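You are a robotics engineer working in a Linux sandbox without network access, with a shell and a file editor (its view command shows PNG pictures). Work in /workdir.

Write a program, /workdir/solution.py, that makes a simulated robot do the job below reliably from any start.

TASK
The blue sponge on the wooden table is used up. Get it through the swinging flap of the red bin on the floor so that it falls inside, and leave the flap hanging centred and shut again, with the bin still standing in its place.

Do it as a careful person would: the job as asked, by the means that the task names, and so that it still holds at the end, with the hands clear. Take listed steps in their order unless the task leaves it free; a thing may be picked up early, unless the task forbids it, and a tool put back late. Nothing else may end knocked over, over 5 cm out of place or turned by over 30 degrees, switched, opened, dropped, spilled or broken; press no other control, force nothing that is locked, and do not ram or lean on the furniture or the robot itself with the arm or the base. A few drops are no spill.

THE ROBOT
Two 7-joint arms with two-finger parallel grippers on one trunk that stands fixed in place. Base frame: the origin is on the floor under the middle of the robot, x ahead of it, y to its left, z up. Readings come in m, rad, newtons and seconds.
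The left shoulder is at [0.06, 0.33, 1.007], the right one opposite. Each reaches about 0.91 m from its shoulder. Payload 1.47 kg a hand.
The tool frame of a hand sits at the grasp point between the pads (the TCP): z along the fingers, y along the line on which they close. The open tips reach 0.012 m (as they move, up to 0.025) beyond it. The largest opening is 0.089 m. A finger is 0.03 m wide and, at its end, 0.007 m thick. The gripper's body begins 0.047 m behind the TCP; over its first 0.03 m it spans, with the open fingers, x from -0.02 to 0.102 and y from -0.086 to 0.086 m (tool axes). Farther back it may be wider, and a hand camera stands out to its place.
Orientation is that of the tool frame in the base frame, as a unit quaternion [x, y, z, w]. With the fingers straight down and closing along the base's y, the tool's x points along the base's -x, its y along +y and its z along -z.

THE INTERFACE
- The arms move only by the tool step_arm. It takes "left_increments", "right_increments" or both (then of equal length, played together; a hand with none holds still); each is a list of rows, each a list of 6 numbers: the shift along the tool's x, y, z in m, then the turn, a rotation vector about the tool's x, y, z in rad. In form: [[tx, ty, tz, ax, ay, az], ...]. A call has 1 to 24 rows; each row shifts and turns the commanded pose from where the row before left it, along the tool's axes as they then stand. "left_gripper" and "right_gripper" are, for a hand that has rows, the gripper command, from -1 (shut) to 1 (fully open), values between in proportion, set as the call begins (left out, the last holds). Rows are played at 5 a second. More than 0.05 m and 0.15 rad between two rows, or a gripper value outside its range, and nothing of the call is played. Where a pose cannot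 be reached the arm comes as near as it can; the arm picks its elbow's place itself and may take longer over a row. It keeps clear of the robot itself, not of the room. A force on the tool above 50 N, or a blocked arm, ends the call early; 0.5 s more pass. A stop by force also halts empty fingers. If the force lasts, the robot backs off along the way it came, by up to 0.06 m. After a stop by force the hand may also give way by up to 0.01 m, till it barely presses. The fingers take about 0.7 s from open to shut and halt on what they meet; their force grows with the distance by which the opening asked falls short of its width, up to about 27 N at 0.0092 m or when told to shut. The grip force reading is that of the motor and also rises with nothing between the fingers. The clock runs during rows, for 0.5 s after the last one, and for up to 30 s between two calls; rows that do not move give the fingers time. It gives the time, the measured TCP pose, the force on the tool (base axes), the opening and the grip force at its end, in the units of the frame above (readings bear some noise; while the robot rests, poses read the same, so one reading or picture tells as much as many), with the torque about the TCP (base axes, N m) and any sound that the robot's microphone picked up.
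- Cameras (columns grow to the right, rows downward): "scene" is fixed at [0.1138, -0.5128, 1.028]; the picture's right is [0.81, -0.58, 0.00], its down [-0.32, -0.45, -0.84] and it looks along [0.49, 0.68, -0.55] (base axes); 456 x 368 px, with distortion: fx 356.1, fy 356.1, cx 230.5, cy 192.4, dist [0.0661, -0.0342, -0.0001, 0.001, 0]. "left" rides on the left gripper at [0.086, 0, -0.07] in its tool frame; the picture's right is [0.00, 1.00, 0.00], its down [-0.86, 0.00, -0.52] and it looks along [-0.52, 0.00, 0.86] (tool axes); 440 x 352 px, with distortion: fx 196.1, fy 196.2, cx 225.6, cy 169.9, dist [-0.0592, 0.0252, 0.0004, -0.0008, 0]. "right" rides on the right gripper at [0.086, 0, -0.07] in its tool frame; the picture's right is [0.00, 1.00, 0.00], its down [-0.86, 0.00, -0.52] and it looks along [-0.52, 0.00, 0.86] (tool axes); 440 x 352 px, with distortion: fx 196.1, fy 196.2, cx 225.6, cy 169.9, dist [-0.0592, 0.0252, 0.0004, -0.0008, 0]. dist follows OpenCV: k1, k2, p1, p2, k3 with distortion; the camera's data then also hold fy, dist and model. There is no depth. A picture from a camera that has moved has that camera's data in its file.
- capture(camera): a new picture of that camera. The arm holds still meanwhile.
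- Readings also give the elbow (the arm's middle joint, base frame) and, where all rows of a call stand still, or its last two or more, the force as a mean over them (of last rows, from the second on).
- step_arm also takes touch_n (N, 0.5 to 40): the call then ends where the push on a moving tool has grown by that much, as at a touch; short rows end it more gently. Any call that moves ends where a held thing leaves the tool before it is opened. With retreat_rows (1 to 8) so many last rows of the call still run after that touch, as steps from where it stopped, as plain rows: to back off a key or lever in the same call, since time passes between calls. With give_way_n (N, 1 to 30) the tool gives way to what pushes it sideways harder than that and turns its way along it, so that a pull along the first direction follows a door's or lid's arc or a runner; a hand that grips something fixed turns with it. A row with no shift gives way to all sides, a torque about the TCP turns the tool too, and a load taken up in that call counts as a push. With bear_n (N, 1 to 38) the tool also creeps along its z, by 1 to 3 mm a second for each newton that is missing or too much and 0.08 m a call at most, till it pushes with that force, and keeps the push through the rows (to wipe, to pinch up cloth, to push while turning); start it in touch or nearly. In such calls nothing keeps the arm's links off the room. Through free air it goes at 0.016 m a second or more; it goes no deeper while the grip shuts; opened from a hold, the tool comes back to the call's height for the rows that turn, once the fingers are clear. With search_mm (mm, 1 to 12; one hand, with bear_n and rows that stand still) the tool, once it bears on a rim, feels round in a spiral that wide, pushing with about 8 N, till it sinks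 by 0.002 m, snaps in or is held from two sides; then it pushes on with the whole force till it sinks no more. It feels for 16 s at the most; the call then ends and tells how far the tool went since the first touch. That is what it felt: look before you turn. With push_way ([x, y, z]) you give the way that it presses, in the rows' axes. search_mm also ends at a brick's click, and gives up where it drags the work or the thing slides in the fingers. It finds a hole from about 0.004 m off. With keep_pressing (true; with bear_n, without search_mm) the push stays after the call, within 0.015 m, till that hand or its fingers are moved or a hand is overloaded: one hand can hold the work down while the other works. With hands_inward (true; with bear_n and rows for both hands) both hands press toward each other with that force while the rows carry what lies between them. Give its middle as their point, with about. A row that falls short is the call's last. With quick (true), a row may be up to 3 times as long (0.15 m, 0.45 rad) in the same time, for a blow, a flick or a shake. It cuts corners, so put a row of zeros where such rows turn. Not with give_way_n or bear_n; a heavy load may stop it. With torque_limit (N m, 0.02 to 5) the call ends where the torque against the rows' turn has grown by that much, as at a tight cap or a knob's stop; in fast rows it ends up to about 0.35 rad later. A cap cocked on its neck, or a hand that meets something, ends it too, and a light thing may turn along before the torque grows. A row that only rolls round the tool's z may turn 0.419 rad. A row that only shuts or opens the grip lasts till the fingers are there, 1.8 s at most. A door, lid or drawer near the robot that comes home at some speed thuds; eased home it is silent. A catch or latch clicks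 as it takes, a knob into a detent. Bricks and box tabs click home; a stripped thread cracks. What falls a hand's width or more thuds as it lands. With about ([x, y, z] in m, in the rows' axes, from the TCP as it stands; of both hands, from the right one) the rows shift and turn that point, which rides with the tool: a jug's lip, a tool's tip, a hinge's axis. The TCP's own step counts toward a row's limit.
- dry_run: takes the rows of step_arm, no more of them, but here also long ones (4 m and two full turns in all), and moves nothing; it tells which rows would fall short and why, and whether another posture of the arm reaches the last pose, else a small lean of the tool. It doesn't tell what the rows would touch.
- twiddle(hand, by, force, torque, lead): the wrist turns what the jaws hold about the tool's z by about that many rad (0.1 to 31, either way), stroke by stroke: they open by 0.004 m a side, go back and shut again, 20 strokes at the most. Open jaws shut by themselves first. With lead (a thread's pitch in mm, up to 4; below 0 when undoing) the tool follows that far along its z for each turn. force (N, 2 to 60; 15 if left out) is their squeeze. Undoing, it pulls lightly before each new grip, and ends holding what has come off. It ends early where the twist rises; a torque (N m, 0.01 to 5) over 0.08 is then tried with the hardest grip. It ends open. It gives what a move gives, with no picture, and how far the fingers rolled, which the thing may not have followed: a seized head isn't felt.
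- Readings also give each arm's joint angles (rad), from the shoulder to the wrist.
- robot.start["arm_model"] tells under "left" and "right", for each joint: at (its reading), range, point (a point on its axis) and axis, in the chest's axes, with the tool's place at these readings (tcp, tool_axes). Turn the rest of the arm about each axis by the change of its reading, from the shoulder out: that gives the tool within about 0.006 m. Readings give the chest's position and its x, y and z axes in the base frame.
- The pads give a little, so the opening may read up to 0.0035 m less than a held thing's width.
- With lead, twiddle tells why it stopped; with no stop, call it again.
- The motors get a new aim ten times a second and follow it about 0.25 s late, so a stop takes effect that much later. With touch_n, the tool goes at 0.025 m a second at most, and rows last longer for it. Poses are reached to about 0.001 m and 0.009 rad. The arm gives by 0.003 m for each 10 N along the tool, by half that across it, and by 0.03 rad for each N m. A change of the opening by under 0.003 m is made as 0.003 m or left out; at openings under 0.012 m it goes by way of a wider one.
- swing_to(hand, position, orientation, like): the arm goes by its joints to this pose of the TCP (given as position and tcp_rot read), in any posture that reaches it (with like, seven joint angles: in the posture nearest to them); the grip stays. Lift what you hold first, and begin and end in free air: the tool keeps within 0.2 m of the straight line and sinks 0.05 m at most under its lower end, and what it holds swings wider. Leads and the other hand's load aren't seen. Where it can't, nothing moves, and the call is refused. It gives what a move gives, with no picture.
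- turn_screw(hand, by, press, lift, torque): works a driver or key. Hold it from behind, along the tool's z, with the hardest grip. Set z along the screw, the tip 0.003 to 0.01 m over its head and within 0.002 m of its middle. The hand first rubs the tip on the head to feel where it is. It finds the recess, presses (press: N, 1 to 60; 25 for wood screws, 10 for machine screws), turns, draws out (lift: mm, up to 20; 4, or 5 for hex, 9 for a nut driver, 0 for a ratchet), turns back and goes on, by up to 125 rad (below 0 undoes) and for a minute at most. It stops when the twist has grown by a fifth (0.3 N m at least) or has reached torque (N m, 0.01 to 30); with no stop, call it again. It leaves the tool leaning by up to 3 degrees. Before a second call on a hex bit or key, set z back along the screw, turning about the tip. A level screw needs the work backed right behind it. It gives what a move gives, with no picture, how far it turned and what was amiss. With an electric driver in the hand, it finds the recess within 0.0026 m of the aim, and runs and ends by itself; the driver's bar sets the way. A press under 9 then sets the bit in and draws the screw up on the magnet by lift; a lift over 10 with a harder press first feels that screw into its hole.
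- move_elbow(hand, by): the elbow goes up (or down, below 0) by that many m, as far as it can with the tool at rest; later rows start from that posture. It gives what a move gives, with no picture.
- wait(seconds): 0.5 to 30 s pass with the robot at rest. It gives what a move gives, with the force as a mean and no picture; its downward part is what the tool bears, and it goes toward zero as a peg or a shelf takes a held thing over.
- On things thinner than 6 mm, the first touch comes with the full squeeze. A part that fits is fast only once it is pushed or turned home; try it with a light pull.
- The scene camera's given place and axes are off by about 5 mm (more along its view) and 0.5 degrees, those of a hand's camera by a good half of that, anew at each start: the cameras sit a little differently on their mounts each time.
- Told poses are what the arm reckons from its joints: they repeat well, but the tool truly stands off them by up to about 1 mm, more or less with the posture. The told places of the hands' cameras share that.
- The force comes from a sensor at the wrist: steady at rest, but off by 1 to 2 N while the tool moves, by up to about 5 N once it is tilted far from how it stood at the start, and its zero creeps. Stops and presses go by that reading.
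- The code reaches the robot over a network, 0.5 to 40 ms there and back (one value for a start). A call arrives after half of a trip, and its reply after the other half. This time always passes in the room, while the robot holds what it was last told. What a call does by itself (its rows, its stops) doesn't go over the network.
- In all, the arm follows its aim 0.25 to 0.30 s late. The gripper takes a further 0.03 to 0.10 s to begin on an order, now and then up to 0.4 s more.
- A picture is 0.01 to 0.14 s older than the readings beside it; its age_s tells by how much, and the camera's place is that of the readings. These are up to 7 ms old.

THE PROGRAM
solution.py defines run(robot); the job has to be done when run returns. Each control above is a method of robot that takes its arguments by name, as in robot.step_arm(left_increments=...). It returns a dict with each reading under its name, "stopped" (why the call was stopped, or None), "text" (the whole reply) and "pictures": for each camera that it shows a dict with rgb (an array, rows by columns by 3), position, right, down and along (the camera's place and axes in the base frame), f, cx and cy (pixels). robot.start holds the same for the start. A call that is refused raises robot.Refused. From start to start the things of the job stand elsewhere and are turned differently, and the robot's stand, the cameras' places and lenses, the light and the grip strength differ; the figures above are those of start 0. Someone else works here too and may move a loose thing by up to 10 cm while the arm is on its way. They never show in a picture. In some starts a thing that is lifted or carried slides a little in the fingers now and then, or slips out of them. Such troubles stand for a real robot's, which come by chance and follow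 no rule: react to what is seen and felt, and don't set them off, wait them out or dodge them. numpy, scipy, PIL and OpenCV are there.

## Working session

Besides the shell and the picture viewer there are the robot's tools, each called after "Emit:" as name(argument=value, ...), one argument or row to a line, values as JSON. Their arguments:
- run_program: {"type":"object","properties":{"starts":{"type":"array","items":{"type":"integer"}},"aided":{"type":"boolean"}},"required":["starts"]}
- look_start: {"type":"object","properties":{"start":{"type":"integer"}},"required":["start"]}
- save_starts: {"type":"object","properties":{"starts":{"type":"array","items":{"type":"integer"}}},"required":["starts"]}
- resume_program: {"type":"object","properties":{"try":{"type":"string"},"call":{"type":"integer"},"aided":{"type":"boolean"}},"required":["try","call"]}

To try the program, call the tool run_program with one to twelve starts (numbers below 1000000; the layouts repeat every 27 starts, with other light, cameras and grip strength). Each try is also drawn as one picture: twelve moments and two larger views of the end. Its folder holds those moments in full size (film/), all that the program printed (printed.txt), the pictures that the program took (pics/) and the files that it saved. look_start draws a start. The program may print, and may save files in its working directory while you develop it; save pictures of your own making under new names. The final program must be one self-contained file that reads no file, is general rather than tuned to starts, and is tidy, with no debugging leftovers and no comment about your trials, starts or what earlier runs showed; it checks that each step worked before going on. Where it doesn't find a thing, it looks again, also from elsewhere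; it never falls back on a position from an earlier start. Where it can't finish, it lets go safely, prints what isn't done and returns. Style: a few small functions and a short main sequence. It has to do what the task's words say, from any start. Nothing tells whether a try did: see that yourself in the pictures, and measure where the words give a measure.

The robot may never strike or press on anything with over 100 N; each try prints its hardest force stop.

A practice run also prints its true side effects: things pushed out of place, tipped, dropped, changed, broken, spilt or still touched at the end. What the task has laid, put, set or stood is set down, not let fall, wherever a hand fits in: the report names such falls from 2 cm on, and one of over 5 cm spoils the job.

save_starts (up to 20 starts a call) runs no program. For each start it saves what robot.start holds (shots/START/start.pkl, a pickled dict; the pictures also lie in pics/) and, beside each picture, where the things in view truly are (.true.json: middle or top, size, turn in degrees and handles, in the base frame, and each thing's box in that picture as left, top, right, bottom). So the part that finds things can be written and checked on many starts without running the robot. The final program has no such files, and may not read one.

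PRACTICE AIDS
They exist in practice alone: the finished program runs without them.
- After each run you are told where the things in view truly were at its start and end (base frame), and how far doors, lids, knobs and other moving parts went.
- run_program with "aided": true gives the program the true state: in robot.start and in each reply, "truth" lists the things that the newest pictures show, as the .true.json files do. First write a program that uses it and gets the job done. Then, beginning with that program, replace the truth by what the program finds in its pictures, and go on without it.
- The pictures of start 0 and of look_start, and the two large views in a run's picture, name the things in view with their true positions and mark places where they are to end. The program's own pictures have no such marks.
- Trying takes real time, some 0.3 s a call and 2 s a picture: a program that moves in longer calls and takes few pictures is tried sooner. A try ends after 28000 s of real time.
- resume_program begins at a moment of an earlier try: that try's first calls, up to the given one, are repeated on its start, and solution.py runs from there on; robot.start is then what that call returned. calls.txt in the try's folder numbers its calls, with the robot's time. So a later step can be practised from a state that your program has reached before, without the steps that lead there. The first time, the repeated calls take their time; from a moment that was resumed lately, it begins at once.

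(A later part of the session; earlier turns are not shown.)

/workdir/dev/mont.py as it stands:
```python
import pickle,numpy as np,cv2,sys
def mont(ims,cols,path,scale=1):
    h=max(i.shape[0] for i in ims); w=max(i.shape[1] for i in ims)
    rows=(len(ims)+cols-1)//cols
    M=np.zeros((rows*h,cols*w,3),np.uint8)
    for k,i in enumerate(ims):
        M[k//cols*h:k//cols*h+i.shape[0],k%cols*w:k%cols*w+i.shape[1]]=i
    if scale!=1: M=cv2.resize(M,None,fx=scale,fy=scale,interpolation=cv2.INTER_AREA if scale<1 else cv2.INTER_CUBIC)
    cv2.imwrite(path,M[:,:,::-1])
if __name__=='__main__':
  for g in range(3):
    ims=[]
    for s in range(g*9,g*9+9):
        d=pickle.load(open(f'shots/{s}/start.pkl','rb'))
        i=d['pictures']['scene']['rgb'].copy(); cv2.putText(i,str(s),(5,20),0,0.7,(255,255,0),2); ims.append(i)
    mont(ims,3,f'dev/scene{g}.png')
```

```bash
cd /workdir; ls; ls dev; wc -l dev/*.py; cat dev/p0_head.py dev/p1_see.py
```

```text
dev
pics
runs
shots
solution.py
start0
aided_steps.py
base.py
binP.pkl
e1.py
e2.py
e3.py
e4.py
e5.py
e6.py
fit.py
geo.py
kin.py
ls.py
mont.py
p0_head.py
p1_see.py
p2_plan.py
p3_move.py
scene0.png
scene1.png
scene2.png
showlog.py
t1.py
t10.py
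t11.py
t12.py
t13.py
t14.py
t15.py
t16.py
t2.py
t3.py
t4.py
t5.py
t6.py
t7.py
t8.py
t9.py
tp.py
tv.py
v.png
v1.png
   85 dev/aided_steps.py
   93 dev/base.py
   25 dev/e1.py
   31 dev/e2.py
   37 dev/e3.py
   16 dev/e4.py
   14 dev/e5.py
   20 dev/e6.py
   33 dev/fit.py
   50 dev/geo.py
   32 dev/kin.py
   10 dev/ls.py
   16 dev/mont.py
   81 dev/p0_head.py
  184 dev/p1_see.py
  335 dev/p2_plan.py
   77 dev/p3_move.py
   11 dev/showlog.py
   10 dev/t1.py
   11 dev/t10.py
   12 dev/t11.py
    6 dev/t12.py
    9 dev/t13.py
    9 dev/t14.py
    9 dev/t15.py
   10 dev/t16.py
    6 dev/t2.py
    9 dev/t3.py
   45 dev/t4.py
   16 dev/t5.py
   17 dev/t6.py
   25 dev/t7.py
   15 dev/t8.py
   12 dev/t9.py
   25 dev/tp.py
   35 dev/tv.py
 1431 total
"""Put the used blue sponge into the red swing-top bin and centre its flap again.

The flap has a friction hinge, so an empty hand pushes it open, the sponge is let
go in the gap, and the flap's raised half is pushed back until it hangs centred.
"""
from collections import namedtuple
from itertools import product

import cv2
import numpy as np
from scipy.interpolate import interp1d
from scipy.ndimage import map_coordinates
from scipy.optimize import least_squares
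from scipy.spatial import cKDTree
from scipy.spatial.transform import Rotation

HANDS = ("left", "right")
UP = np.array([0.0, 0.0, 1.0])
OPEN = 0.089
TIP_REACH = 0.025
FAILS = -25
RANDOM = np.random.default_rng(0)
TABLE_Z = 0.82
PIVOT_Z = 0.484
SPONGE = np.array([0.097, 0.062, 0.035])
FLAP_STOP = np.radians(62)


class GiveUp(Exception):
    """A step could not be done."""


# ---------------------------------------------------------------- shapes

def unit(v):
    return v / np.linalg.norm(v, axis=-1, keepdims=True)


def other_hand(hand):
    return HANDS[1 - HANDS.index(hand)]


def apply(matrices, vectors):
    return (matrices @ vectors[..., None])[..., 0]


def turn(axis, angle):
    """Rotation matrices about a unit axis."""
    cross, angle = np.cross(np.eye(3), axis), np.asarray(angle)[..., None, None]
    return np.eye(3) + np.sin(angle) * cross + (1 - np.cos(angle)) * (cross @ cross)


def to_base(points, place):
    """Points of a thing that stands at place = (x, y, yaw, ...), in the base frame."""
    return points @ turn(UP, place[2]).T + [place[0], place[1], 0]


def to_local(points, place):
    return (points - [place[0], place[1], 0]) @ turn(UP, place[2])


def corners(low, high):
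    return np.array(list(product(*zip(low, high))), float)


def dome(v):
    """Height of the shut flap over its pivot, at v to the side of it."""
    s = (v / 0.109) ** 2
    return 0.0038 - 0.0806 * s * (0.525 + 0.958 * s - 0.483 * s * s)


def swung(points, angle):
    """Points of the flap (along, across, over the pivot) in the bin's frame."""
    return points @ turn([1, 0, 0], angle).T + PIVOT_Z * UP


# Edges of the shut fingers, from the middle of their tips.
FINGERTIPS = np.array([(x, y * half, z) for x in (-0.015, 0, 0.015) for y in (-1, 0, 1)
                       for half, z in ((0.007, 0), (0.013, -0.012), (0.013, -0.035))])
Sponge = namedtuple("Sponge", "place size")



# ---------------------------------------------------------------- seeing

# hues: the range of a thing's hue, with soft ends; mix: the channel that shows its edges.
Colour = namedtuple("Colour", "hues mix")
RED = Colour((-30, -15, 16, 27), (1, -1, 0))
WOOD = Colour((17, 24, 36, 44), (1, -1, 0))
BLUE = Colour((160, 185, 240, 260), (-1, 0, 1))
Fit = namedtuple("Fit", "support share values")


class View:
    """A picture without distortion. A camera error is a shift and a turn in its own axes."""

    def __init__(self, picture):
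        self.lens = np.array([[picture["f"], 0, picture["cx"]],
                              [0, picture.get("fy", picture["f"]), picture["cy"]], [0, 0, 1]])
        rgb = cv2.undistort(picture["rgb"], self.lens, np.array(picture.get("dist", [0.0] * 5)))
        self.rgb = cv2.GaussianBlur(rgb.astype(np.float32), (0, 0), 0.8)
        self.eye = np.array(picture["position"])
        self.axes = np.array([picture["right"], picture["down"], picture["along"]])

    def project(self, points, error=np.zeros(6)):
        seen = ((points - self.eye) @ self.axes.T - error[:3]) @ cv2.Rodrigues(error[3:])[0] @ self.lens.T
        return seen[..., :2] / np.maximum(seen[..., 2:], 1e-3)

    def likeness(self, colour):
        """How much each pixel has this colour, from 0 to 1."""
        hue, saturation, value = cv2.split(cv2.cvtColor(self.rgb, cv2.COLOR_RGB2HSV))
        hue = (hue + 60) % 360 - 60
        return np.interp(hue, colour.hues, (0, 1, 1, 0)) * (saturation > 0.22) * (value > 12)

    def outline(self, parts, error):
        """Spots on the outline of convex parts, as blends of their vertices, and its normals there."""
        vertices = np.vstack(parts)
        pixels, depth = self.project(vertices, error), (vertices - self.eye) @ self.axes[2]
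        firsts = np.cumsum([0] + [len(part) for part in parts])
        hulls = [a + cv2.convexHull(pixels[a:b].astype(np.float32), returnPoints=False)[:, 0]
                 for a, b in zip(firsts, firsts[1:])]
        a, b = np.concatenate(hulls), np.concatenate([np.roll(hull, -1) for hull in hulls])
        normals = (pixels[b] - pixels[a]) @ [[0, -1], [1, 0]]
        counts = np.clip(np.linalg.norm(normals, axis=1) / 2.5, 1, 200).astype(int)
        side = np.repeat(np.arange(len(a)), counts)
        t = np.concatenate([(np.arange(n) + 0.5) / n for n in counts])
        t = (t * depth[a[side]] / (t * depth[a[side]] + (1 - t) * depth[b[side]]))[:, None]
        blends = (1 - t) * np.eye(len(vertices))[a[side]] + t * np.eye(len(vertices))[b[side]]
        spots, normals = self.project(blends @ vertices, error), unit(normals + 1e-9)
        beyond = (spots + 0.3 * normals[side]) @ normals.T - (pixels[a] * normals).sum(1)
        starts = np.cumsum([0] + [len(hull) for hull in hulls[:-1]])
        shown = (np.maximum.reduceat(beyond, starts, axis=1) > 0).all(1)
        shown &= ((spots > 4) & (spots < np.array(self.rgb.shape[1::-1]) - 5)).all(1)
        shown &= (depth[a[side]] > 0.02) & (depth[b[side]] > 0.02)
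        return blends[shown], spots[shown], normals[side][shown]

    def edges(self, colour, parts, error, reach):
        """For spots on the outline: where the colour really ends, and whether it does within reach."""
        blends, spots, normals = self.outline(parts, error)
        steps = np.arange(-reach - 1, reach + 1.1, 0.5)
        x, y = np.moveaxis(spots[:, None] + steps[:, None] * normals[:, None], -1, 0)
        profile = map_coordinates(self.rgb @ colour.mix, [y, x], order=1, mode="nearest")
        fall = profile[:, :-4] - profile[:, 4:]
        peak = fall[:, 1:-1].argmax(1)
        before, top, after = (fall[np.arange(len(fall)), peak + i] for i in range(3))
        offset = steps[peak + 3] + 0.25 * (before - after) / np.minimum(before - 2 * top + after, -1e-6)
        found = (top > 4) & (top >= np.maximum(before, after))
        return blends, spots + (found * offset)[:, None] * normals, normals, found


def fit_outline(views, colour, shape, guess, spread, reaches=(8, 5, 3, 2)):
    """Adjusts guess, and each camera's error, till the outline of shape(guess) lies on edges."""
    n = len(guess)
    start = np.r_[guess, np.zeros(6 * len(views))]
    spread = np.r_[spread, np.tile(np.repeat([0.003, 0.005], 3), len(views))]

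    def unpack(change):
        values = start + change * spread
        return shape(values[:n]), values[n:].reshape(-1, 6)

    def misses(change):
        parts, errors = unpack(change)
        return np.concatenate([((view.project(blends @ np.vstack(parts), error) - pixels) * normals).sum(1)
                               for view, error, (blends, pixels, normals, _) in zip(views, errors, edges)])

    change, identity = np.zeros(len(start)), np.eye(len(start))
    for reach in reaches:
        parts, errors = unpack(change)
        edges = [view.edges(colour, parts, error, reach) for view, error in zip(views, errors)]
        found, miss = np.concatenate([edge[3] for edge in edges]), misses(change)
        J = np.array([misses(change + 1e-3 * step) - miss for step in identity]) * 1e3
        for _ in range(4):
            weighted = J * found / (1 + (4 * miss / reach) ** 2)
            step = -np.linalg.solve(weighted @ J.T + 2 * identity, weighted @ miss + 2 * change)
            change, miss = change + step, miss + step @ J
    agreeing = (found * np.exp(-miss ** 2)).sum()
    return Fit(agreeing - 0.3 * len(miss), agreeing / max(len(miss), 60), (start + change * spread)[:n])


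def best_fit(views, colour, shape, guesses, spread, reaches=(10, 6, 4, 3, 2)):
    """The best supported fit from these guesses and from shaken copies of the best so far."""
    fits = [fit_outline(views, colour, shape, guess, spread, reaches) for guess in guesses]
    for _ in range(8):
        guess = max(fits, key=lambda fit: fit.support).values + RANDOM.normal(0, spread) / 2
        fits.append(fit_outline(views, colour, shape, guess, spread, reaches[1:]))
    return max(fits, key=lambda fit: fit.support)


def likeliest(views, colour, points, weights, xs, ys, yaws):
    """For each yaw the place on a grid where the weighted points show most of the colour."""
    grid, places = np.array(list(product(xs, ys, [0]))), []
    maps = [np.pad(view.likeness(colour), 1) for view in views]
    for yaw in yaws:
        score = 0
        for view, likeness in zip(views, maps):
            pixels = view.project(grid[:, None] + points @ turn(UP, yaw).T) + 1.5
            x, y = np.clip(pixels, 0, np.array(likeness.shape[::-1]) - 1).astype(int).T
            score = score + weights @ likeness[y, x]
        places.append((score.max(), *grid[score.argmax(), :2], yaw))
    return np.array(sorted(places, reverse=True))[:, 1:]


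def rounded(half_length, half_width, radius, z):
    t = np.linspace(0, np.pi / 2, 4)
    quarter = np.c_[half_length + radius * (np.cos(t) - 1), half_width + radius * (np.sin(t) - 1), z + 0 * t]
    return np.vstack([quarter * [i, j, 1] for i in (1, -1) for j in (1, -1)])


def bin_parts():
    """Body, skirt and the two end arches in the bin's frame; the flap from its pivot."""
    s = np.linspace(-1, 1, 21)
    height = 0.494 - 0.099 * s ** 2 * (0.3 + 1.3 * s ** 2 - 0.6 * s ** 4)
    arch = np.vstack([np.c_[u + 0 * s, 0.118 * s, height] for u in (0.138, 0.155)])
    flap = np.vstack([np.c_[u + 0 * s, 0.109 * s, dome(0.109 * s)] for u in (-0.13, 0.13)])
    return [np.r_[rounded(0.129, 0.099, 0.038, 0), rounded(0.152, 0.124, 0.044, 0.39)],
            np.r_[rounded(0.16, 0.13, 0.044, 0.364), rounded(0.16, 0.13, 0.044, 0.393)],
            arch, arch * [-1, 1, 1]], flap


BIN_FRAME, FLAP = bin_parts()


def bin_shape(place):
    return [to_base(part, place) for part in (*BIN_FRAME, swung(FLAP, place[3]))]


def see_table(views):
    """Place (x, y, yaw) of the table's near corner, or None."""
    along = np.linspace(0.02, 0.4, 8)
    rims = [np.r_[np.c_[along, 0 * along + inset], np.c_[0 * along + inset, along]] for inset in (0.02, -0.03)]
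    points = np.c_[np.vstack(rims), np.full(32, TABLE_Z)]
    guesses = likeliest(views, WOOD, points, np.repeat([1, -1], 16), np.arange(0, 1, 0.02),
                        np.arange(-0.3, 0.7, 0.02), np.radians(np.arange(-72, 73, 6)))
    top = corners((0, 0, TABLE_Z - 0.04), (0.56, 0.6, TABLE_Z))
    fit = best_fit(views, WOOD, lambda place: [to_base(top, place)], guesses[:4], (0.03, 0.03, 0.1))
    return fit


def see_bin(views, known=None):
    """Place (x, y, yaw, flap angle) of the bin, or None; first tried where it was known to be."""
    spread = (0.03, 0.03, 0.2, 0.2)
    if known is not None:
        guesses = [(*known[:3], angle) for angle in np.radians(np.arange(-56, 57, 14))]
        fit = best_fit(views, RED, bin_shape, guesses, spread)
        return fit
    points = np.vstack([part[::4] for part in bin_shape(np.zeros(4))]) * [0.9, 0.9, 0.98]
    guesses = likeliest(views, RED, points, np.ones(len(points)), np.arange(0.15, 1, 0.012),
                        np.arange(-0.6, 0.6, 0.012), np.radians(np.arange(0, 180, 20)))
    return best_fit(views, RED, bin_shape, np.c_[guesses, np.zeros(9)], spread)


def see_sponge(views, table):
    """The sponge on the table, on whichever face it lies, or None."""
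    xs, ys = (np.arange(low, high, 0.008) for low, high in
              zip(*np.percentile(to_base(corners((0, 0, 0), (0.56, 0.6, 0)), table)[:, :2], (0, 100), axis=0)))
    fits = []
    for size in (SPONGE, SPONGE[[0, 2, 1]], SPONGE[[1, 2, 0]]):
        box = corners((-0.5, -0.5, 0), (0.5, 0.5, 1)) * size + TABLE_Z * UP
        inner = 0.9 * box + 0.1 * box.mean(0)
        guesses = likeliest(views, BLUE, np.r_[inner, (inner + box.mean(0)) / 2], np.ones(16), xs, ys,
                            np.radians(np.arange(0, 180, 30)))
        fit = best_fit(views, BLUE, lambda place: [to_base(box, place)], guesses[:3], (0.02, 0.02, 0.5),
                       (36, 24, 12, 6, 3))
        fits.append(fit._replace(values=Sponge(fit.values, size)))
    return max(fits, key=lambda fit: fit.support)
```

```bash
cd /workdir; cat dev/p2_plan.py dev/p3_move.py
```

```text
# ---------------------------------------------------------------- arms and obstacles

# Boxes (low corner, high corner, rounding in plan). The furniture is given from the
# table's near corner, with x toward the wall and y along the table's front.
FURNITURE = [
    ((0, 0, 0.778), (0.56, 1.0, 0.814), 0),          # table top
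    ((0.025, 0.025, 0.72), (0.535, 1.0, 0.78), 0),   # apron
    ((0.02, 0.02, 0), (0.075, 0.075, 0.78), 0),      # front leg
    ((0.485, 0.02, 0), (0.54, 0.075, 0.78), 0),      # back leg
    ((0.05, 0.45, 0.8), (0.56, 1.0, 0.92), 0),       # tools on the table
    ((0.60, -2, 0), (1, 2, 3), 0),                   # wall
    ((0.35, -0.59, 0), (0.35, -0.59, 0.62), 0.2),    # drum
    ((0.14, -0.65, 0.6), (0.39, -0.52, 0.97), 0),    # pump and crank
    ((0.05, -0.9, 0.5), (0.3, -0.65, 0.97), 0),      # hose
]
ROBOT_STAND = [((-0.2, -0.48, 0.67), (0.17, 0.48, 0.75), 0), ((0, 0, 0), (0, 0, 0.7), 0.09),
               ((0.06, 0.33, 0.7), (0.06, 0.33, 1.06), 0.08)]
BIN_WALLS = [((0, 0.11, 0), (0.16, 0.13, 0.408), 0), ((0.136, 0, 0), (0.16, 0.13, 0.408), 0)]

# Balls round the right arm's links, from the shoulder, with all joints at zero:
# (joint that carries it, x, y, z, radius).
LINK_BALLS = np.array([
    (2, 0, 0, 0.16, 0.052), (2, 0, 0.01, 0.23, 0.055), (2, 0.04, 0.035, 0.285, 0.055),
    (3, 0.052, -0.015, 0.293, 0.052), (3, 0.052, -0.065, 0.293, 0.052),
    (3, -0.02, -0.065, 0.375, 0.052), (3, -0.025, 0, 0.385, 0.052),
    (3, -0.025, -0.06, 0.45, 0.052), (3, -0.025, 0, 0.455, 0.05), (3, 0.015, -0.07, 0.335, 0.045),
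    (4, -0.025, -0.01, 0.51, 0.048), (4, -0.025, -0.05, 0.57, 0.04),
    (5, -0.025, -0.046, 0.636, 0.05), (5, -0.025, 0.015, 0.636, 0.05),
    (5, -0.065, 0.01, 0.64, 0.048), (5, -0.1, 0, 0.635, 0.05), (5, -0.101, 0, 0.69, 0.045)])
JOINT_LOW = np.array([-2.0, -1.4, -2.4, 0.6, -2.7, -1.4, -2.95])
JOINT_HIGH = np.array([2.4, 1.95, 2.4, 2.75, 2.7, 1.8, 2.95])
PARKED = np.array([-0.5, -0.8, 0, 2.3, 0, 1.2, 0])
CAMERA = np.array([0.086, 0, -0.07])
AMPLE = 0.03


def hand_balls(opening, loaded):
    """The hand as balls (x, y, z, radius) in the tool frame, the fingers' eight first."""
    y, spread = opening / 2, opening / OPEN
    z = TIP_REACH - 0.013 * spread ** 2
    half = [(-0.009, y + 0.004, z - 0.006, 0.006), (0.009, y + 0.004, z - 0.006, 0.006),
            (-0.007, y + 0.006, z - 0.022, 0.009), (0.007, y + 0.006, z - 0.022, 0.009),
            (0, y + 0.011, z - 0.045, 0.013),
            (0, 0.047 + 0.028 * spread, -0.048 - 0.022 * spread, 0.012),
            (0, 0.033, -0.068, 0.027), (0, 0.025, -0.103, 0.034), (0, 0.018, -0.135, 0.038),
            (0, 0.048, -0.168, 0.016)]
    middle = [(0, 0, -0.068, 0.027), (0, 0, -0.17, 0.041), (-0.04, 0, -0.103, 0.028),
              (0.092, 0, -0.078, 0.025), (0.06, 0, -0.11, 0.014)]
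    load = [(x, 0, 0.015, 0.045) for x in (-0.025, 0.025)] if loaded else []
    return np.array([(a, b * s, c, r) for a, b, c, r in half for s in (1, -1)] + middle + load)


class Arm:
    """Kinematics of one arm, for whole batches of postures q."""

    def __init__(self, start, hand):
        model, chest = start["arm_model"][hand], np.array(start["chest position"])
        self.hand, self.at = hand, np.array(model["at"])
        self.posture = np.array(start[f"{hand}_joint angles"])
        self.axes, self.pivots = unit(np.array(model["axis"])), model["point"] + chest
        self.tcp, self.tool_axes = model["tcp"] + chest, np.array(model["tool_axes"]).T
        self.carriers = LINK_BALLS[:, 0].astype(int)
        R, shift = (a[self.carriers] for a in self.frames(np.zeros(7)))
        at_zero = LINK_BALLS[:, 1:4] * [1, -np.sign(self.pivots[0, 1]), 1] + self.pivots[0]
        self.link_points = apply(np.swapaxes(R, -1, -2), at_zero - shift)

    def frames(self, q):
        R, shift, frames = np.eye(3), np.zeros(3), []
        for i, (axis, pivot) in enumerate(zip(self.axes, self.pivots)):
            joint = turn(axis, q[..., i] - self.at[i])
            shift = shift + apply(R, pivot - joint @ pivot)
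            R = R @ joint
            frames.append((R, shift))
        return np.stack([f[0] for f in frames], -3), np.stack([f[1] for f in frames], -2)

    def tool(self, q, frames=None):
        R, shift = frames or self.frames(q)
        return R[..., 6, :, :] @ self.tcp + shift[..., 6, :], R[..., 6, :, :] @ self.tool_axes

    def balls(self, q, opening=0.0, loaded=False):
        """Centres and radii of balls round hand and links."""
        R, shift = frames = self.frames(q)
        p, tool = self.tool(q, frames)
        hand = hand_balls(opening, loaded)
        links = apply(R[..., self.carriers, :, :], self.link_points) + shift[..., self.carriers, :]
        centres = np.concatenate([p[..., None, :] + hand[:, :3] @ np.swapaxes(tool, -1, -2), links], -2)
        return centres, np.r_[hand[:, 3], LINK_BALLS[:, 4]]

    def reach(self, q, aim, tool=None, steps=5):
        """Least joint change, as the robot makes it, that puts the TCP at aim.

        aim may be a function of the tool's axes; these stay free unless tool is given.
        Gives the postures and by how much they miss.
        """
        for step in range(steps + 1):
            R, shift = frames = self.frames(q)
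            p, now = self.tool(q, frames)
            miss = (aim(now) if callable(aim) else aim) - p
            axes = apply(R, self.axes)
            J = np.cross(axes, p[:, None] - apply(R, self.pivots) - shift)
            if tool is not None:
                twist = Rotation.from_matrix(tool @ np.swapaxes(now, -1, -2)).as_rotvec()
                miss, J = np.c_[miss, 0.3 * twist], np.concatenate([J, 0.3 * axes], -1)
            if step == steps:
                return q, np.linalg.norm(miss, axis=1)
            damped = np.swapaxes(J, 1, 2) @ J + 5e-5 * np.eye(J.shape[2])
            change = (J @ np.linalg.solve(damped, miss[..., None]))[..., 0]
            change /= np.maximum(np.abs(change).max(1, keepdims=True) / 0.5, 1)
            q = np.clip(q + change, JOINT_LOW, JOINT_HIGH)


def box_distance(points, boxes):
    nearest = np.inf
    x, y, z = np.moveaxis(points, -1, 0)
    for low, high, rounding in boxes:
        dx, dy, dz = (np.maximum(np.maximum(a - c, c - b), 0) for a, b, c in zip(low, high, (x, y, z)))
        flat = np.maximum(np.sqrt(dx * dx + dy * dy) - rounding, 0)
        nearest = np.minimum(nearest, flat * flat + dz * dz)
    return np.sqrt(nearest)


def bin_distances(points, place, flap):
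    """Distances to the bin's fixed parts and to its flap, both domes taken as arcs."""
    local = to_local(points, place)
    u, v, w = np.abs(local[..., 0]), local[..., 1], local[..., 2] - PIVOT_Z
    arch = np.hypot(np.maximum(np.hypot(v, w + 0.11) - 0.121, 0),
                    np.maximum(np.abs(u - 0.147) - 0.011, 0))
    frame = np.minimum(arch, box_distance(np.abs(local), BIN_WALLS))
    cos, sin = np.cos(flap), np.sin(flap)
    v, w = np.abs(v * cos + w * sin), w * cos - v * sin + 0.109
    shell = np.where(np.arctan2(v, w) < 1.28, np.hypot(v, w) - 0.113, np.hypot(v - 0.109, w - 0.033))
    return frame, np.hypot(shell, np.maximum(u - 0.13, 0))


class Room:
    """The arms, and where table and bin stand: (x, y, yaw), the bin's with the flap's angle."""

    def __init__(self, start, table, bin_place):
        self.arms = {hand: Arm(start, hand) for hand in HANDS}
        self.table, self.bin = table, bin_place

    def margin(self, hand, q, opening=0.0, loaded=False, flap=None, touching=None, other=PARKED):
        """Room to spare (m) in these postures; below zero a posture won't do."""
        centres, radii = self.arms[hand].balls(q, opening, loaded)
        angle = np.asarray(self.bin[3] if flap is None else flap)[..., None]
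        frame, shell = (2 * (d - radii - 0.004) for d in bin_distances(centres, self.bin, angle))
        furniture = box_distance(to_local(centres, self.table), FURNITURE) - radii - 0.01
        if touching:
            {"flap": shell, "table": furniture}[touching][..., :8] = AMPLE
        stand = box_distance(np.abs(centres), ROBOT_STAND) - radii - 0.01
        stand[..., -len(LINK_BALLS):3 - len(LINK_BALLS)] = AMPLE
        second, second_radii = self.arms[other_hand(hand)].balls(other)
        apart = cKDTree(second).query(centres, distance_upper_bound=0.2)[0] - radii - 0.08
        return np.minimum(np.min([furniture, stand, frame, shell, apart], axis=(0, -1)), AMPLE)


# ---------------------------------------------------------------- planning

Plan = namedtuple("Plan", "score hand path")


def worth(margin, path, miss=0.0):
    """Score of paths by their least margin, joint ends included; under FAILS they won't do."""
    ends = 0.06 * np.minimum(path - JOINT_LOW, JOINT_HIGH - path).min((1, 2))
    jumps = 0.1 * (0.9 - np.abs(np.diff(path, axis=1, prepend=path[:, :1])).max((1, 2)))
    margin = np.where(miss < 0.001, np.min([margin, ends + 1e-4, jumps], axis=0), np.minimum(margin, 0) - miss)
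    return np.where(margin > 0, np.log(np.abs(margin) + 0.002), FAILS - 10 + 100 * margin)


def search(arm, judge, low=(), high=(), count=500, rounds=9):
    """Evolves a posture and further numbers between low and high for the best path.

    judge gives scores and paths for a batch of postures and of such numbers.
    Of equally good paths, one that begins near the arm's present posture wins.
    """
    low, high = np.r_[JOINT_LOW, low], np.r_[JOINT_HIGH, high]
    genes = RANDOM.uniform(low, high, (3 * count, len(low)))
    genes[:, :7] = RANDOM.normal([0.4, 0.8, 0, 1.4, 0, 0.3, 0], [0.4, 0.4, 0.8, 0.5, 0.9, 0.5, 1.6],
                                 (3 * count, 7))
    genes[:count // 5, :7] = arm.posture
    for spread in np.geomspace(0.12, 0.012, rounds):
        genes = np.clip(genes, low, high)
        scores, paths = judge(genes[:, :7], *genes[:, 7:].T)
        order = np.argsort(0.1 * np.linalg.norm(paths[:, 0] - arm.posture, axis=1) - scores)
        genes[:, :7] = paths[:, paths.shape[1] // 2]
        best = genes[order[:count // 12]]
        noise = spread * (high - low) * RANDOM.normal(size=(count, len(low))) * RANDOM.random((count, 1))
        genes = np.r_[best, best[RANDOM.integers(len(best), size=count)] + noise]
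    return Plan(scores[order[0]], arm.hand, paths[order[0]])


def best_of(plans):
    return max(plans, key=lambda plan: plan.score)


def plan_push(room, hand, start, end):
    """Shut fingertips come to one spot of the flap, follow it from start to end and leave."""
    arm, side = room.arms[hand], np.sign(start - end)
    angles = np.linspace(start, end, 5)
    stages = [(start, 0.015, 0.05), (start, 0.015, 0), *((a, 0, 0) for a in angles),
              (end, 0.015, 0), (end, 0.015, 0.07)]

    def judge(q, along, across):
        across = side * across
        slope = (dome(across + 0.001) - dome(across - 0.001)) / 0.002
        spot = np.c_[along, across, dome(across)]
        normal = unit(np.c_[0 * slope, -slope, 1 + 0 * slope])
        levers = []

        def aim(tool, angle, off, back):
            axes = turn(UP, room.bin[2]) @ turn([1, 0, 0], angle)
            n, tangent = normal @ axes.T, np.cross(normal, [1, 0, 0]) @ axes.T
            tips = FINGERTIPS @ np.swapaxes(tool, 1, 2)
            aside = apply(tips, tangent)
            height = apply(tips, n) + aside ** 2 / 0.2
            levers.append(side * (across + aside[np.arange(len(n)), height.argmin(1)]))
            touch = to_base(swung(spot, angle), room.bin) + (off - height.min(1))[:, None] * n
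            return touch - TIP_REACH * tool[:, :, 2] + back * unit(UP - tool[:, :, 2])

        path, miss, lever = np.zeros((len(q), len(stages), 7)), 0, np.inf
        for i, seed in [(4, None), (3, 4), (2, 3), (1, 2), (0, 1), (5, 4), (6, 5), (7, 6), (8, 7)]:
            path[:, i], missed = arm.reach(q if seed is None else path[:, seed],
                                           lambda tool: aim(tool, *stages[i]), steps=3 if seed else 8)
            miss, lever = np.maximum(miss, missed), np.minimum(lever, levers[-1])
        margin = room.margin(hand, path, flap=[s[0] for s in stages], touching="flap").min(1)
        return worth(margin, path, miss) + 2 * np.log(np.clip(lever, 0.005, 0.06) / 0.06), path

    return search(arm, judge, (-0.11, 0.025), (0.11, 0.068))


def plan_drop(room, hand, held, flap):
    """The sponge (corners in the tool frame) comes down into the middle of the gap."""
    arm, side = room.arms[hand], -np.sign(flap)
    v = side * np.linspace(0, 0.109, 20)
    inner, outer = (side * swung(np.c_[0 * v, v, dome(v)], flap)[:, 1]).max() + 0.002, 0.111

    def extent(tool):
        body = held @ np.swapaxes(turn(UP, -room.bin[2]) @ tool, 1, 2)
        return body.min(1), body.max(1)

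    def judge(q, along, bottom):
        def aim(tool):
            low, high = extent(tool)
            middle = np.c_[along, 0 * along + side * (inner + outer) / 2] - (low + high)[:, :2] / 2
            return to_base(np.c_[middle, bottom - low[:, 2]], room.bin)

        q, miss = arm.reach(q, aim, steps=8)
        p, tool = arm.tool(q)
        path = [q]
        for rise in (0.04, 0.09):
            q, missed = arm.reach(q, p + rise * UP, tool)
            path, miss = [q] + path, np.maximum(miss, missed)
        path = np.stack(path, 1)
        margin = np.minimum(room.margin(hand, path, 0.055, flap=flap).min(1),
                            room.margin(hand, path, OPEN, flap=flap).min(1))
        margin = np.minimum(margin, room.margin(hand, path[:, 0], 0.055, True, flap))
        size = np.subtract(*extent(tool)[::-1])
        play = np.minimum(outer - inner - size[:, 1], 0.22 - 2 * np.abs(along) - size[:, 0]) / 2
        fit = 150 * np.minimum(play, 0.013) - 12 * (bottom - 0.4) - 2
        return worth(np.minimum(margin, 3 * (play + 0.004)), path, miss) + fit, path

    return search(arm, judge, (-0.07, 0.385), (0.07, 0.5))


def plan_grasp(room, hand, sponge):
    """Open fingers come round the sponge: from above its middle if that is within reach."""
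    arm = room.arms[hand]
    length = turn(UP, sponge.place[2])[:, 0]

    def judge(q, tilt, twist, shift):
        tilt, shift = np.maximum(tilt, 0), np.maximum(shift, 0)
        twist = twist * shift / 0.05
        ahead = length * np.sign(length[:2] @ (sponge.place[:2] - arm.pivots[0, :2]))
        closing = turn(UP, twist) @ np.cross(ahead, UP)
        z = np.sin(tilt)[:, None] * np.cross(UP, closing) - np.cos(tilt)[:, None] * UP
        closing = closing * np.where(np.abs(q[:, 6:]) < 1.6, 1, -1)
        tool = np.stack([np.cross(closing, z), closing, z], -1)
        height = np.maximum(0.005 + 0.022 * np.cos(tilt) + 0.015 * np.sin(tilt), sponge.size[2] - 0.015)
        p = np.c_[sponge.place[:2] - np.outer(shift, ahead[:2]), TABLE_Z + height]
        path, miss = [], 0
        for back in (0, 0.05, 0.11):
            q, missed = arm.reach(q, p + back * unit(UP - z), tool, steps=5 if path else 12)
            path, miss = [q] + path, np.maximum(miss, missed)
        path = np.stack(path, 1)
        margin = room.margin(hand, path, OPEN, touching="table").min(1)
        return worth(np.minimum(margin, 0.012), path, miss) - 2 * tilt - 120 * shift - np.abs(twist), path

    return search(arm, judge, (-0.3, -0.35, -0.03), (1.3, 0.35, sponge.size[0] / 2 + 0.008))


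def plan_look(room, hand):
    """A posture from which the hand's camera has the flap's far side in outline."""
    arm = room.arms[hand]
    top = to_base(corners((-0.15, -0.12, 0.41), (0.15, 0.12, 0.41))[::2], room.bin)

    def judge(q):
        p, tool = arm.tool(q)
        eye = p + tool @ CAMERA
        u, v, w = (to_local(eye, room.bin) - [0, 0, PIVOT_Z - 0.11]).T
        away = np.hypot(v, w)
        grazes = np.arctan2(np.abs(v), w) - np.arccos(np.minimum(0.113 / away, 1))
        askew = np.linalg.norm(unit(top.mean(0) - eye) - tool @ [-0.25, 0, 0.97], axis=1)
        rays = eye[:, None, None] + np.linspace(0, 1, 12)[:, None, None] * (top - eye[:, None])[:, None]
        hidden = (box_distance(to_local(rays, room.table), FURNITURE[:4]) < 0.015).any(1).sum(1)
        flaws = np.square([(grazes + 0.65) / 0.15, (away - 0.42) / 0.08, u / 0.2, askew / 0.2]).sum(0)
        margin = room.margin(hand, np.stack([q] * 3, 1), flap=[-FLAP_STOP, 0, FLAP_STOP]).min(1)
        return worth(margin, q[:, None]) - np.log1p(flaws + hidden), q[:, None]

    return search(arm, judge, rounds=12)


def plan_route(room, hand, goal, **state):
    """Postures between which the joints can turn evenly without touching anything."""
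    arm = room.arms[hand]
    start, state["other"] = arm.posture, room.arms[other_hand(hand)].posture
    share = np.linspace(0, 1, 14)[:, None]
    wanted = np.interp(np.arange(28), (0, 4, 23, 27), (room.margin(hand, start, **state) - 0.003, 0.025,
                                                      0.025, room.margin(hand, goal, **state) - 0.003))

    def judge(via):
        postures = np.concatenate([start + share * (via - start)[:, None],
                                   via[:, None] + share * (goal - via)[:, None]], 1)
        margin = room.margin(hand, postures, **state)
        lack = np.maximum(wanted - margin, 0).max(1)
        blocked = (margin < np.minimum(wanted, 0)).any(1)
        way = np.linalg.norm(np.diff(arm.tool(postures)[0], axis=1), axis=2).sum(1)
        turns = np.linalg.norm(via - start, axis=1) + np.linalg.norm(goal - via, axis=1)
        return (FAILS - 10) * blocked - 150 * lack - way - 0.3 * turns, via[:, None]

    middle = (start + goal) / 2
    direct = Plan(judge(middle[None])[0][0], hand, middle[None])
    plan = best_of([direct, search(arm, judge, count=120, rounds=7)])
    return plan._replace(path=np.array([start, plan.path[0], goal]))



# ---------------------------------------------------------------- moving

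class Body:
    """The robot's controls, its newest readings and what is known of the room."""

    def __init__(self, robot):
        self.robot, self.now = robot, robot.start
        self.room = Room(robot.start, None, None)

    def call(self, control, **arguments):
        """Runs a control; false if it was stopped."""
        self.now = getattr(self.robot, control)(**arguments)
        for hand, arm in self.room.arms.items():
            arm.posture = np.array(self.now[f"{hand}_joint angles"])
        return not self.now["stopped"]

    def pose(self, hand):
        tool = Rotation.from_quat(self.now[f"{hand}_tcp_rot"]).as_matrix()
        return np.array(self.now[f"{hand}_position"]), tool

    def opening(self, hand):
        return self.now[f"{hand}_grip_width"]

    def grip(self, hand, opening):
        rows = {f"{hand}_increments": [[0.0] * 6] * 5, f"{hand}_gripper": 2 * opening / OPEN - 1}
        self.call("step_arm", **rows)

    def glide(self, hand, poses, step=0.03, **options):
        """Straight moves through poses, step m to the row; false if stopped on the way."""
        rows, (p, tool) = [], self.pose(hand)
        for next_p, next_tool in poses:
            twist = Rotation.from_matrix(tool.T @ next_tool).as_rotvec()
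            n = int(max(np.linalg.norm(next_p - p), np.linalg.norm(twist) / 4) / step) + 1
            for k in range(n):
                axes = tool @ Rotation.from_rotvec(twist * k / n).as_matrix()
                rows.append((np.r_[(next_p - p) @ axes, twist] / n).tolist())
            p, tool = next_p, next_tool
        return all(self.call("step_arm", **{f"{hand}_increments": rows[i:i + 24]}, **options)
                   for i in range(0, len(rows), 24))

    def shift(self, hand, by, **options):
        p, tool = self.pose(hand)
        return self.glide(hand, [(p + by, tool)], **options)

    def follow(self, hand, postures, **options):
        return self.glide(hand, map(self.room.arms[hand].tool, postures), **options)

    def swing(self, hand, goal, **state):
        """Goes by the joints to a posture, round what is in the way; false if stopped."""
        arm = self.room.arms[hand]
        if np.abs(arm.posture - goal).max() < 0.02:
            return True
        route = plan_route(self.room, hand, goal, opening=self.opening(hand), **state)
        if route.score < FAILS:
            raise GiveUp(f"there is no free way for the {hand} arm")
        for a, b in zip(route.path, route.path[1:]):
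            for q in np.linspace(a, b, int(np.abs(b - a).max() / 0.7) + 2)[1:]:
                p, tool = arm.tool(q)
                if not self.call("swing_to", hand=hand, position=p.tolist(), like=q.tolist(),
                                 orientation=Rotation.from_matrix(tool).as_quat().tolist()):
                    return False
        return True

    def go_to(self, plan, **state):
        """Brings the arm to the beginning of a plan, with the other arm out of the way."""
        if plan.score < FAILS:
            raise GiveUp("the place is out of reach")
        other = other_hand(plan.hand)
        if np.abs(self.room.arms[other].posture - PARKED).max() > 0.2:
            self.swing(other, PARKED)
        return self.swing(plan.hand, plan.path[0], **state)

    def view(self, camera):
        self.call("wait", seconds=0.5)
        return View(self.robot.capture(camera=camera)["pictures"][camera])
```

```bash
cd /workdir; cat dev/aided_steps.py; echo ------; cat dev/tv.py
```

```text
import pickle,time
np.set_printoptions(precision=3,suppress=True,linewidth=200)
LOG=[];TR={}
def snap(body,cam,tag):
    body.call("wait",seconds=0.5);r=body.robot.capture(camera=cam);note(r)
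    LOG.append((tag,cam,r['pictures'][cam],list(TR.values()),{k:v for k,v in body.now.items() if k!='pictures'}))
def note(r):
    t=r.get('truth');t=t['things'] if isinstance(t,dict) else t
    for x in t or []: TR[x['name']]=x
def true_bin():
    b=TR['oily rag bin'];f=TR.get('oily rag bin flap',dict(axis=[np.cos(np.radians(b['yaw'])),np.sin(np.radians(b['yaw']))],now=0));return np.array([*b['centre'][:2],np.arctan2(f['axis'][1],f['axis'][0]),np.radians(f['now'])])
def true_sponge():
    sp=TR['sponge'];c=np.array(sp['corners']);e=c[1]-c[0];f=c[3]-c[0]
    if np.linalg.norm(f)>np.linalg.norm(e): e=f
    return Sponge(np.array([*sp['centre'][:2],np.arctan2(e[1],e[0])]),SPONGE)
_call=Body.call
def call(self,control,**a):
    ok=_call(self,control,**a);note(self.now)
    if not ok or (self.now.get('heard') and 'touch_n' not in a): print('   ',control,'stopped:',self.now['stopped'],'heard:',self.now.get('heard'))
    if control=='swing_to':
        e=np.abs(self.room.arms[a['hand']].posture-a['like']).max()
        arm=self.room.arms[a['hand']];db=np.linalg.norm(arm.balls(arm.posture)[0]-arm.balls(np.array(a['like']))[0],axis=1).max()
        if db>.015: print('    posture off %.3f'%db,np.array(a['like']),arm.posture-a['like'])
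    return ok
Body.call=call
def look_bin(body,hand,tag):
    body.go_to(plan_look(body.room,hand));snap(body,hand,tag);body.room.bin=true_bin();print(tag,'%.1f'%np.degrees(body.room.bin[3]),end=' ');return body.room.bin[3]
def swing_flap(body,hand,goal,slack):
    room=body.room;side=0
    for _ in range(9):
        angle=look_bin(body,hand,'flap')
        if abs(angle-goal)<slack: return
        if np.sign(angle-goal)!=side:
            side=np.sign(angle-goal);start=goal+side*max(abs(angle-goal),.2)
            plan=best_of(plan_push(room,h,start,goal) for h in HANDS);hand=plan.hand;aim=goal+side*np.radians(0 if goal else 1.5)
            print('push',plan.hand,'%.1f'%plan.score)
        else: aim-=angle-goal
        angles=np.linspace(start,goal,5);near,last=interp1d(angles,plan.path[2:7],axis=0,fill_value='extrapolate')([aim+side*.1,aim])
        body.go_to(plan)
        body.follow(hand,[plan.path[1],*plan.path[2:7][side*(angles-aim)>0.11],near],step=.005,touch_n=8)
        body.follow(hand,[last],step=.001,touch_n=8)
        body.call('wait',seconds=.5);print('   aim %.1f'%np.degrees(aim),'pitch %.0f'%np.degrees(np.arcsin(-body.pose(hand)[1][2,2])),'force %.1f'%np.linalg.norm(body.now[hand+'_ft_force']))
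        body.follow(hand,last+plan.path[7:]-plan.path[6])
def main(robot):
    body=Body(robot);room=body.room;note(robot.start)
    for h in HANDS:
        body.shift(h,(1.08-body.pose(h)[0][2])*UP,**{h+'_gripper':-1});print(h,body.pose(h)[0],room.arms[h].posture) if abs(body.pose(h)[0][2]-1.08)>.01 else 0
    for c in (*HANDS,'scene'): snap(body,c,'survey')
    sp=true_sponge();y=np.round((sp.place[2]%np.pi-np.pi/2)/(np.pi/4))*np.pi/4
    room.table=np.r_[to_base(np.array([-.21,-.13,0]),[*sp.place[:2],y])[:2],y];room.bin=true_bin()
    hand=best_of(plan_grasp(room,h,sp) for h in HANDS).hand
    held=corners([-.0485,-.031,-.008],[.0485,.031,.027])
    opts=[]
    for a in np.radians([58,-58]):
        pl=[best_of(plan_push(room,h,0,a) for h in HANDS),best_of(plan_push(room,h,a,0) for h in HANDS),plan_drop(room,hand,held,a)]
        opts.append((sum(p.score for p in pl),a,pl[0].hand,pl[1].hand))
    _,a,oh,sh=max(opts)
    swing_flap(body,oh,a,np.radians(6))
    for attempt in range(4):
        sp=true_sponge();plan=best_of(plan_grasp(room,h,sp) for h in HANDS);hand=plan.hand
        body.go_to(plan);body.grip(hand,OPEN);snap(body,hand,'hover')
        if np.abs(true_sponge().place[:2]-sp.place[:2]).max()>.004: print('MOVED at hover',true_sponge().place-sp.place);continue
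        body.follow(hand,plan.path[1:2]);snap(body,hand,'near')
        if np.abs(true_sponge().place[:2]-sp.place[:2]).max()>.004: print('MOVED near',true_sponge().place-sp.place);body.follow(hand,plan.path[:1]);continue
        body.follow(hand,plan.path[2:],touch_n=6);snap(body,hand,'round')
        body.grip(hand,0.0);print('grip',body.opening(hand))
        p,R=body.pose(hand)
        c=np.r_[sp.place[:2],0];way=to_base(np.clip(to_local(room.arms[hand].pivots[0],room.table),[.07,.07,0],[.3,.3,0]),room.table)-c
        if np.linalg.norm(p[:2]-sp.place[:2])>.025 and np.linalg.norm(way)>.03:
            body.shift(hand,way*min(1,.12/np.linalg.norm(way))+.003*UP,step=.01);snap(body,hand,'dragged');body.grip(hand,OPEN);body.shift(hand,.08*unit(UP-R[:,2]));continue
        ok=body.follow(hand,plan.path[1::-1],step=.015);snap(body,hand,'lifted');print('lifted',ok,body.opening(hand),TR['sponge']['centre'],body.pose(hand)[0])
        if body.opening(hand)<.005: continue
        held=(to_base(corners(-SPONGE/2,SPONGE/2)+[0,0,.8375],sp.place)-p)@R
        plan=plan_drop(room,hand,held,room.bin[3]);print('drop',plan.score)
        ok=body.go_to(plan,loaded=True);snap(body,hand,'over');print('over',ok,body.opening(hand),(np.array(TR['sponge']['centre'])-body.pose(hand)[0])@body.pose(hand)[1],held.mean(0))
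        if body.opening(hand)<.005: continue
        body.follow(hand,plan.path[1:],touch_n=6);snap(body,hand,'down');print('down',body.now[hand+'_ft_force'])
        body.grip(hand,OPEN);snap(body,hand,'let go');body.follow(hand,plan.path[1::-1]);snap(body,hand,'up');body.grip(hand,0);break
    swing_flap(body,sh,0,np.radians(1))
    look_bin(body,sh,'end') if abs(np.degrees(true_bin()[3]))>1 else 0
    print('clock',body.now['clock'])
def run(robot):
    try: main(robot)
    finally: pickle.dump(LOG,open('log.pkl','wb'))
------
import time,sys,os,glob,pickle
os.environ['OMP_NUM_THREADS']='1';os.environ['OPENBLAS_NUM_THREADS']='1'
from mont import mont
exec(''.join(open('/workdir/dev/'+f).read() for f in ('p0_head.py','p1_see.py','p2_plan.py')))
cv2.setNumThreads(1)
np.set_printoptions(precision=1,suppress=True,linewidth=200)
def T(l): return {x['name']:x for x in l[3]}
def tbin(l):
    t=T(l);b=t['oily rag bin'];f=t.get('oily rag bin flap')
    return np.array([*b['centre'][:2],np.arctan2(f['axis'][1],f['axis'][0]) if f else np.radians(b['yaw']),np.radians(f['now']) if f else 0])
def tsp(l):
    sp=T(l)['sponge'];c=np.array(sp['corners']);e=c[1]-c[0];f=c[3]-c[0]
    if np.linalg.norm(f)>np.linalg.norm(e): e=f
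    return np.array([*sp['centre'][:2],np.arctan2(e[1],e[0])])
def ttab(L):
    sp=tsp(L[0]);y=np.round((sp[2]%np.pi-np.pi/2)/(np.pi/4))*np.pi/4
    return np.r_[to_base(np.array([-.21,-.13,0]),[*sp[:2],y])[:2],y]
def err(a,b):
    d=np.array(a)-b;k=np.round(d[2]/np.pi);d[2]-=k*np.pi
    if len(d)>3: d[3]=a[3]*(-1)**k-b[3]
    return np.r_[d[:2]*1e3,np.degrees(d[2:])]
def overlay(v,parts,z=1):
    im=cv2.resize(np.clip(v.rgb*1.2,0,255).astype(np.uint8),None,fx=z,fy=z,interpolation=cv2.INTER_CUBIC)
    for q in v.outline(parts,np.zeros(6))[1]: im[int((q[1]+.5)*z),int((q[0]+.5)*z)]=(0,255,255)
    return im
RUNS=[r for r in sorted(glob.glob('/workdir/runs/0*')) if r.split('/')[-1][:3] in ('009','010','011','013') and '009_start1' not in r]
def load(r): return pickle.load(open(r+'/log.pkl','rb'))
def pmap(f,xs):
    from multiprocessing import Pool
    with Pool(2) as P:
        out=[]
        for o in P.imap(f,xs):
            if isinstance(o,str): print(o,flush=True)
            out.append(o)
    return out
```

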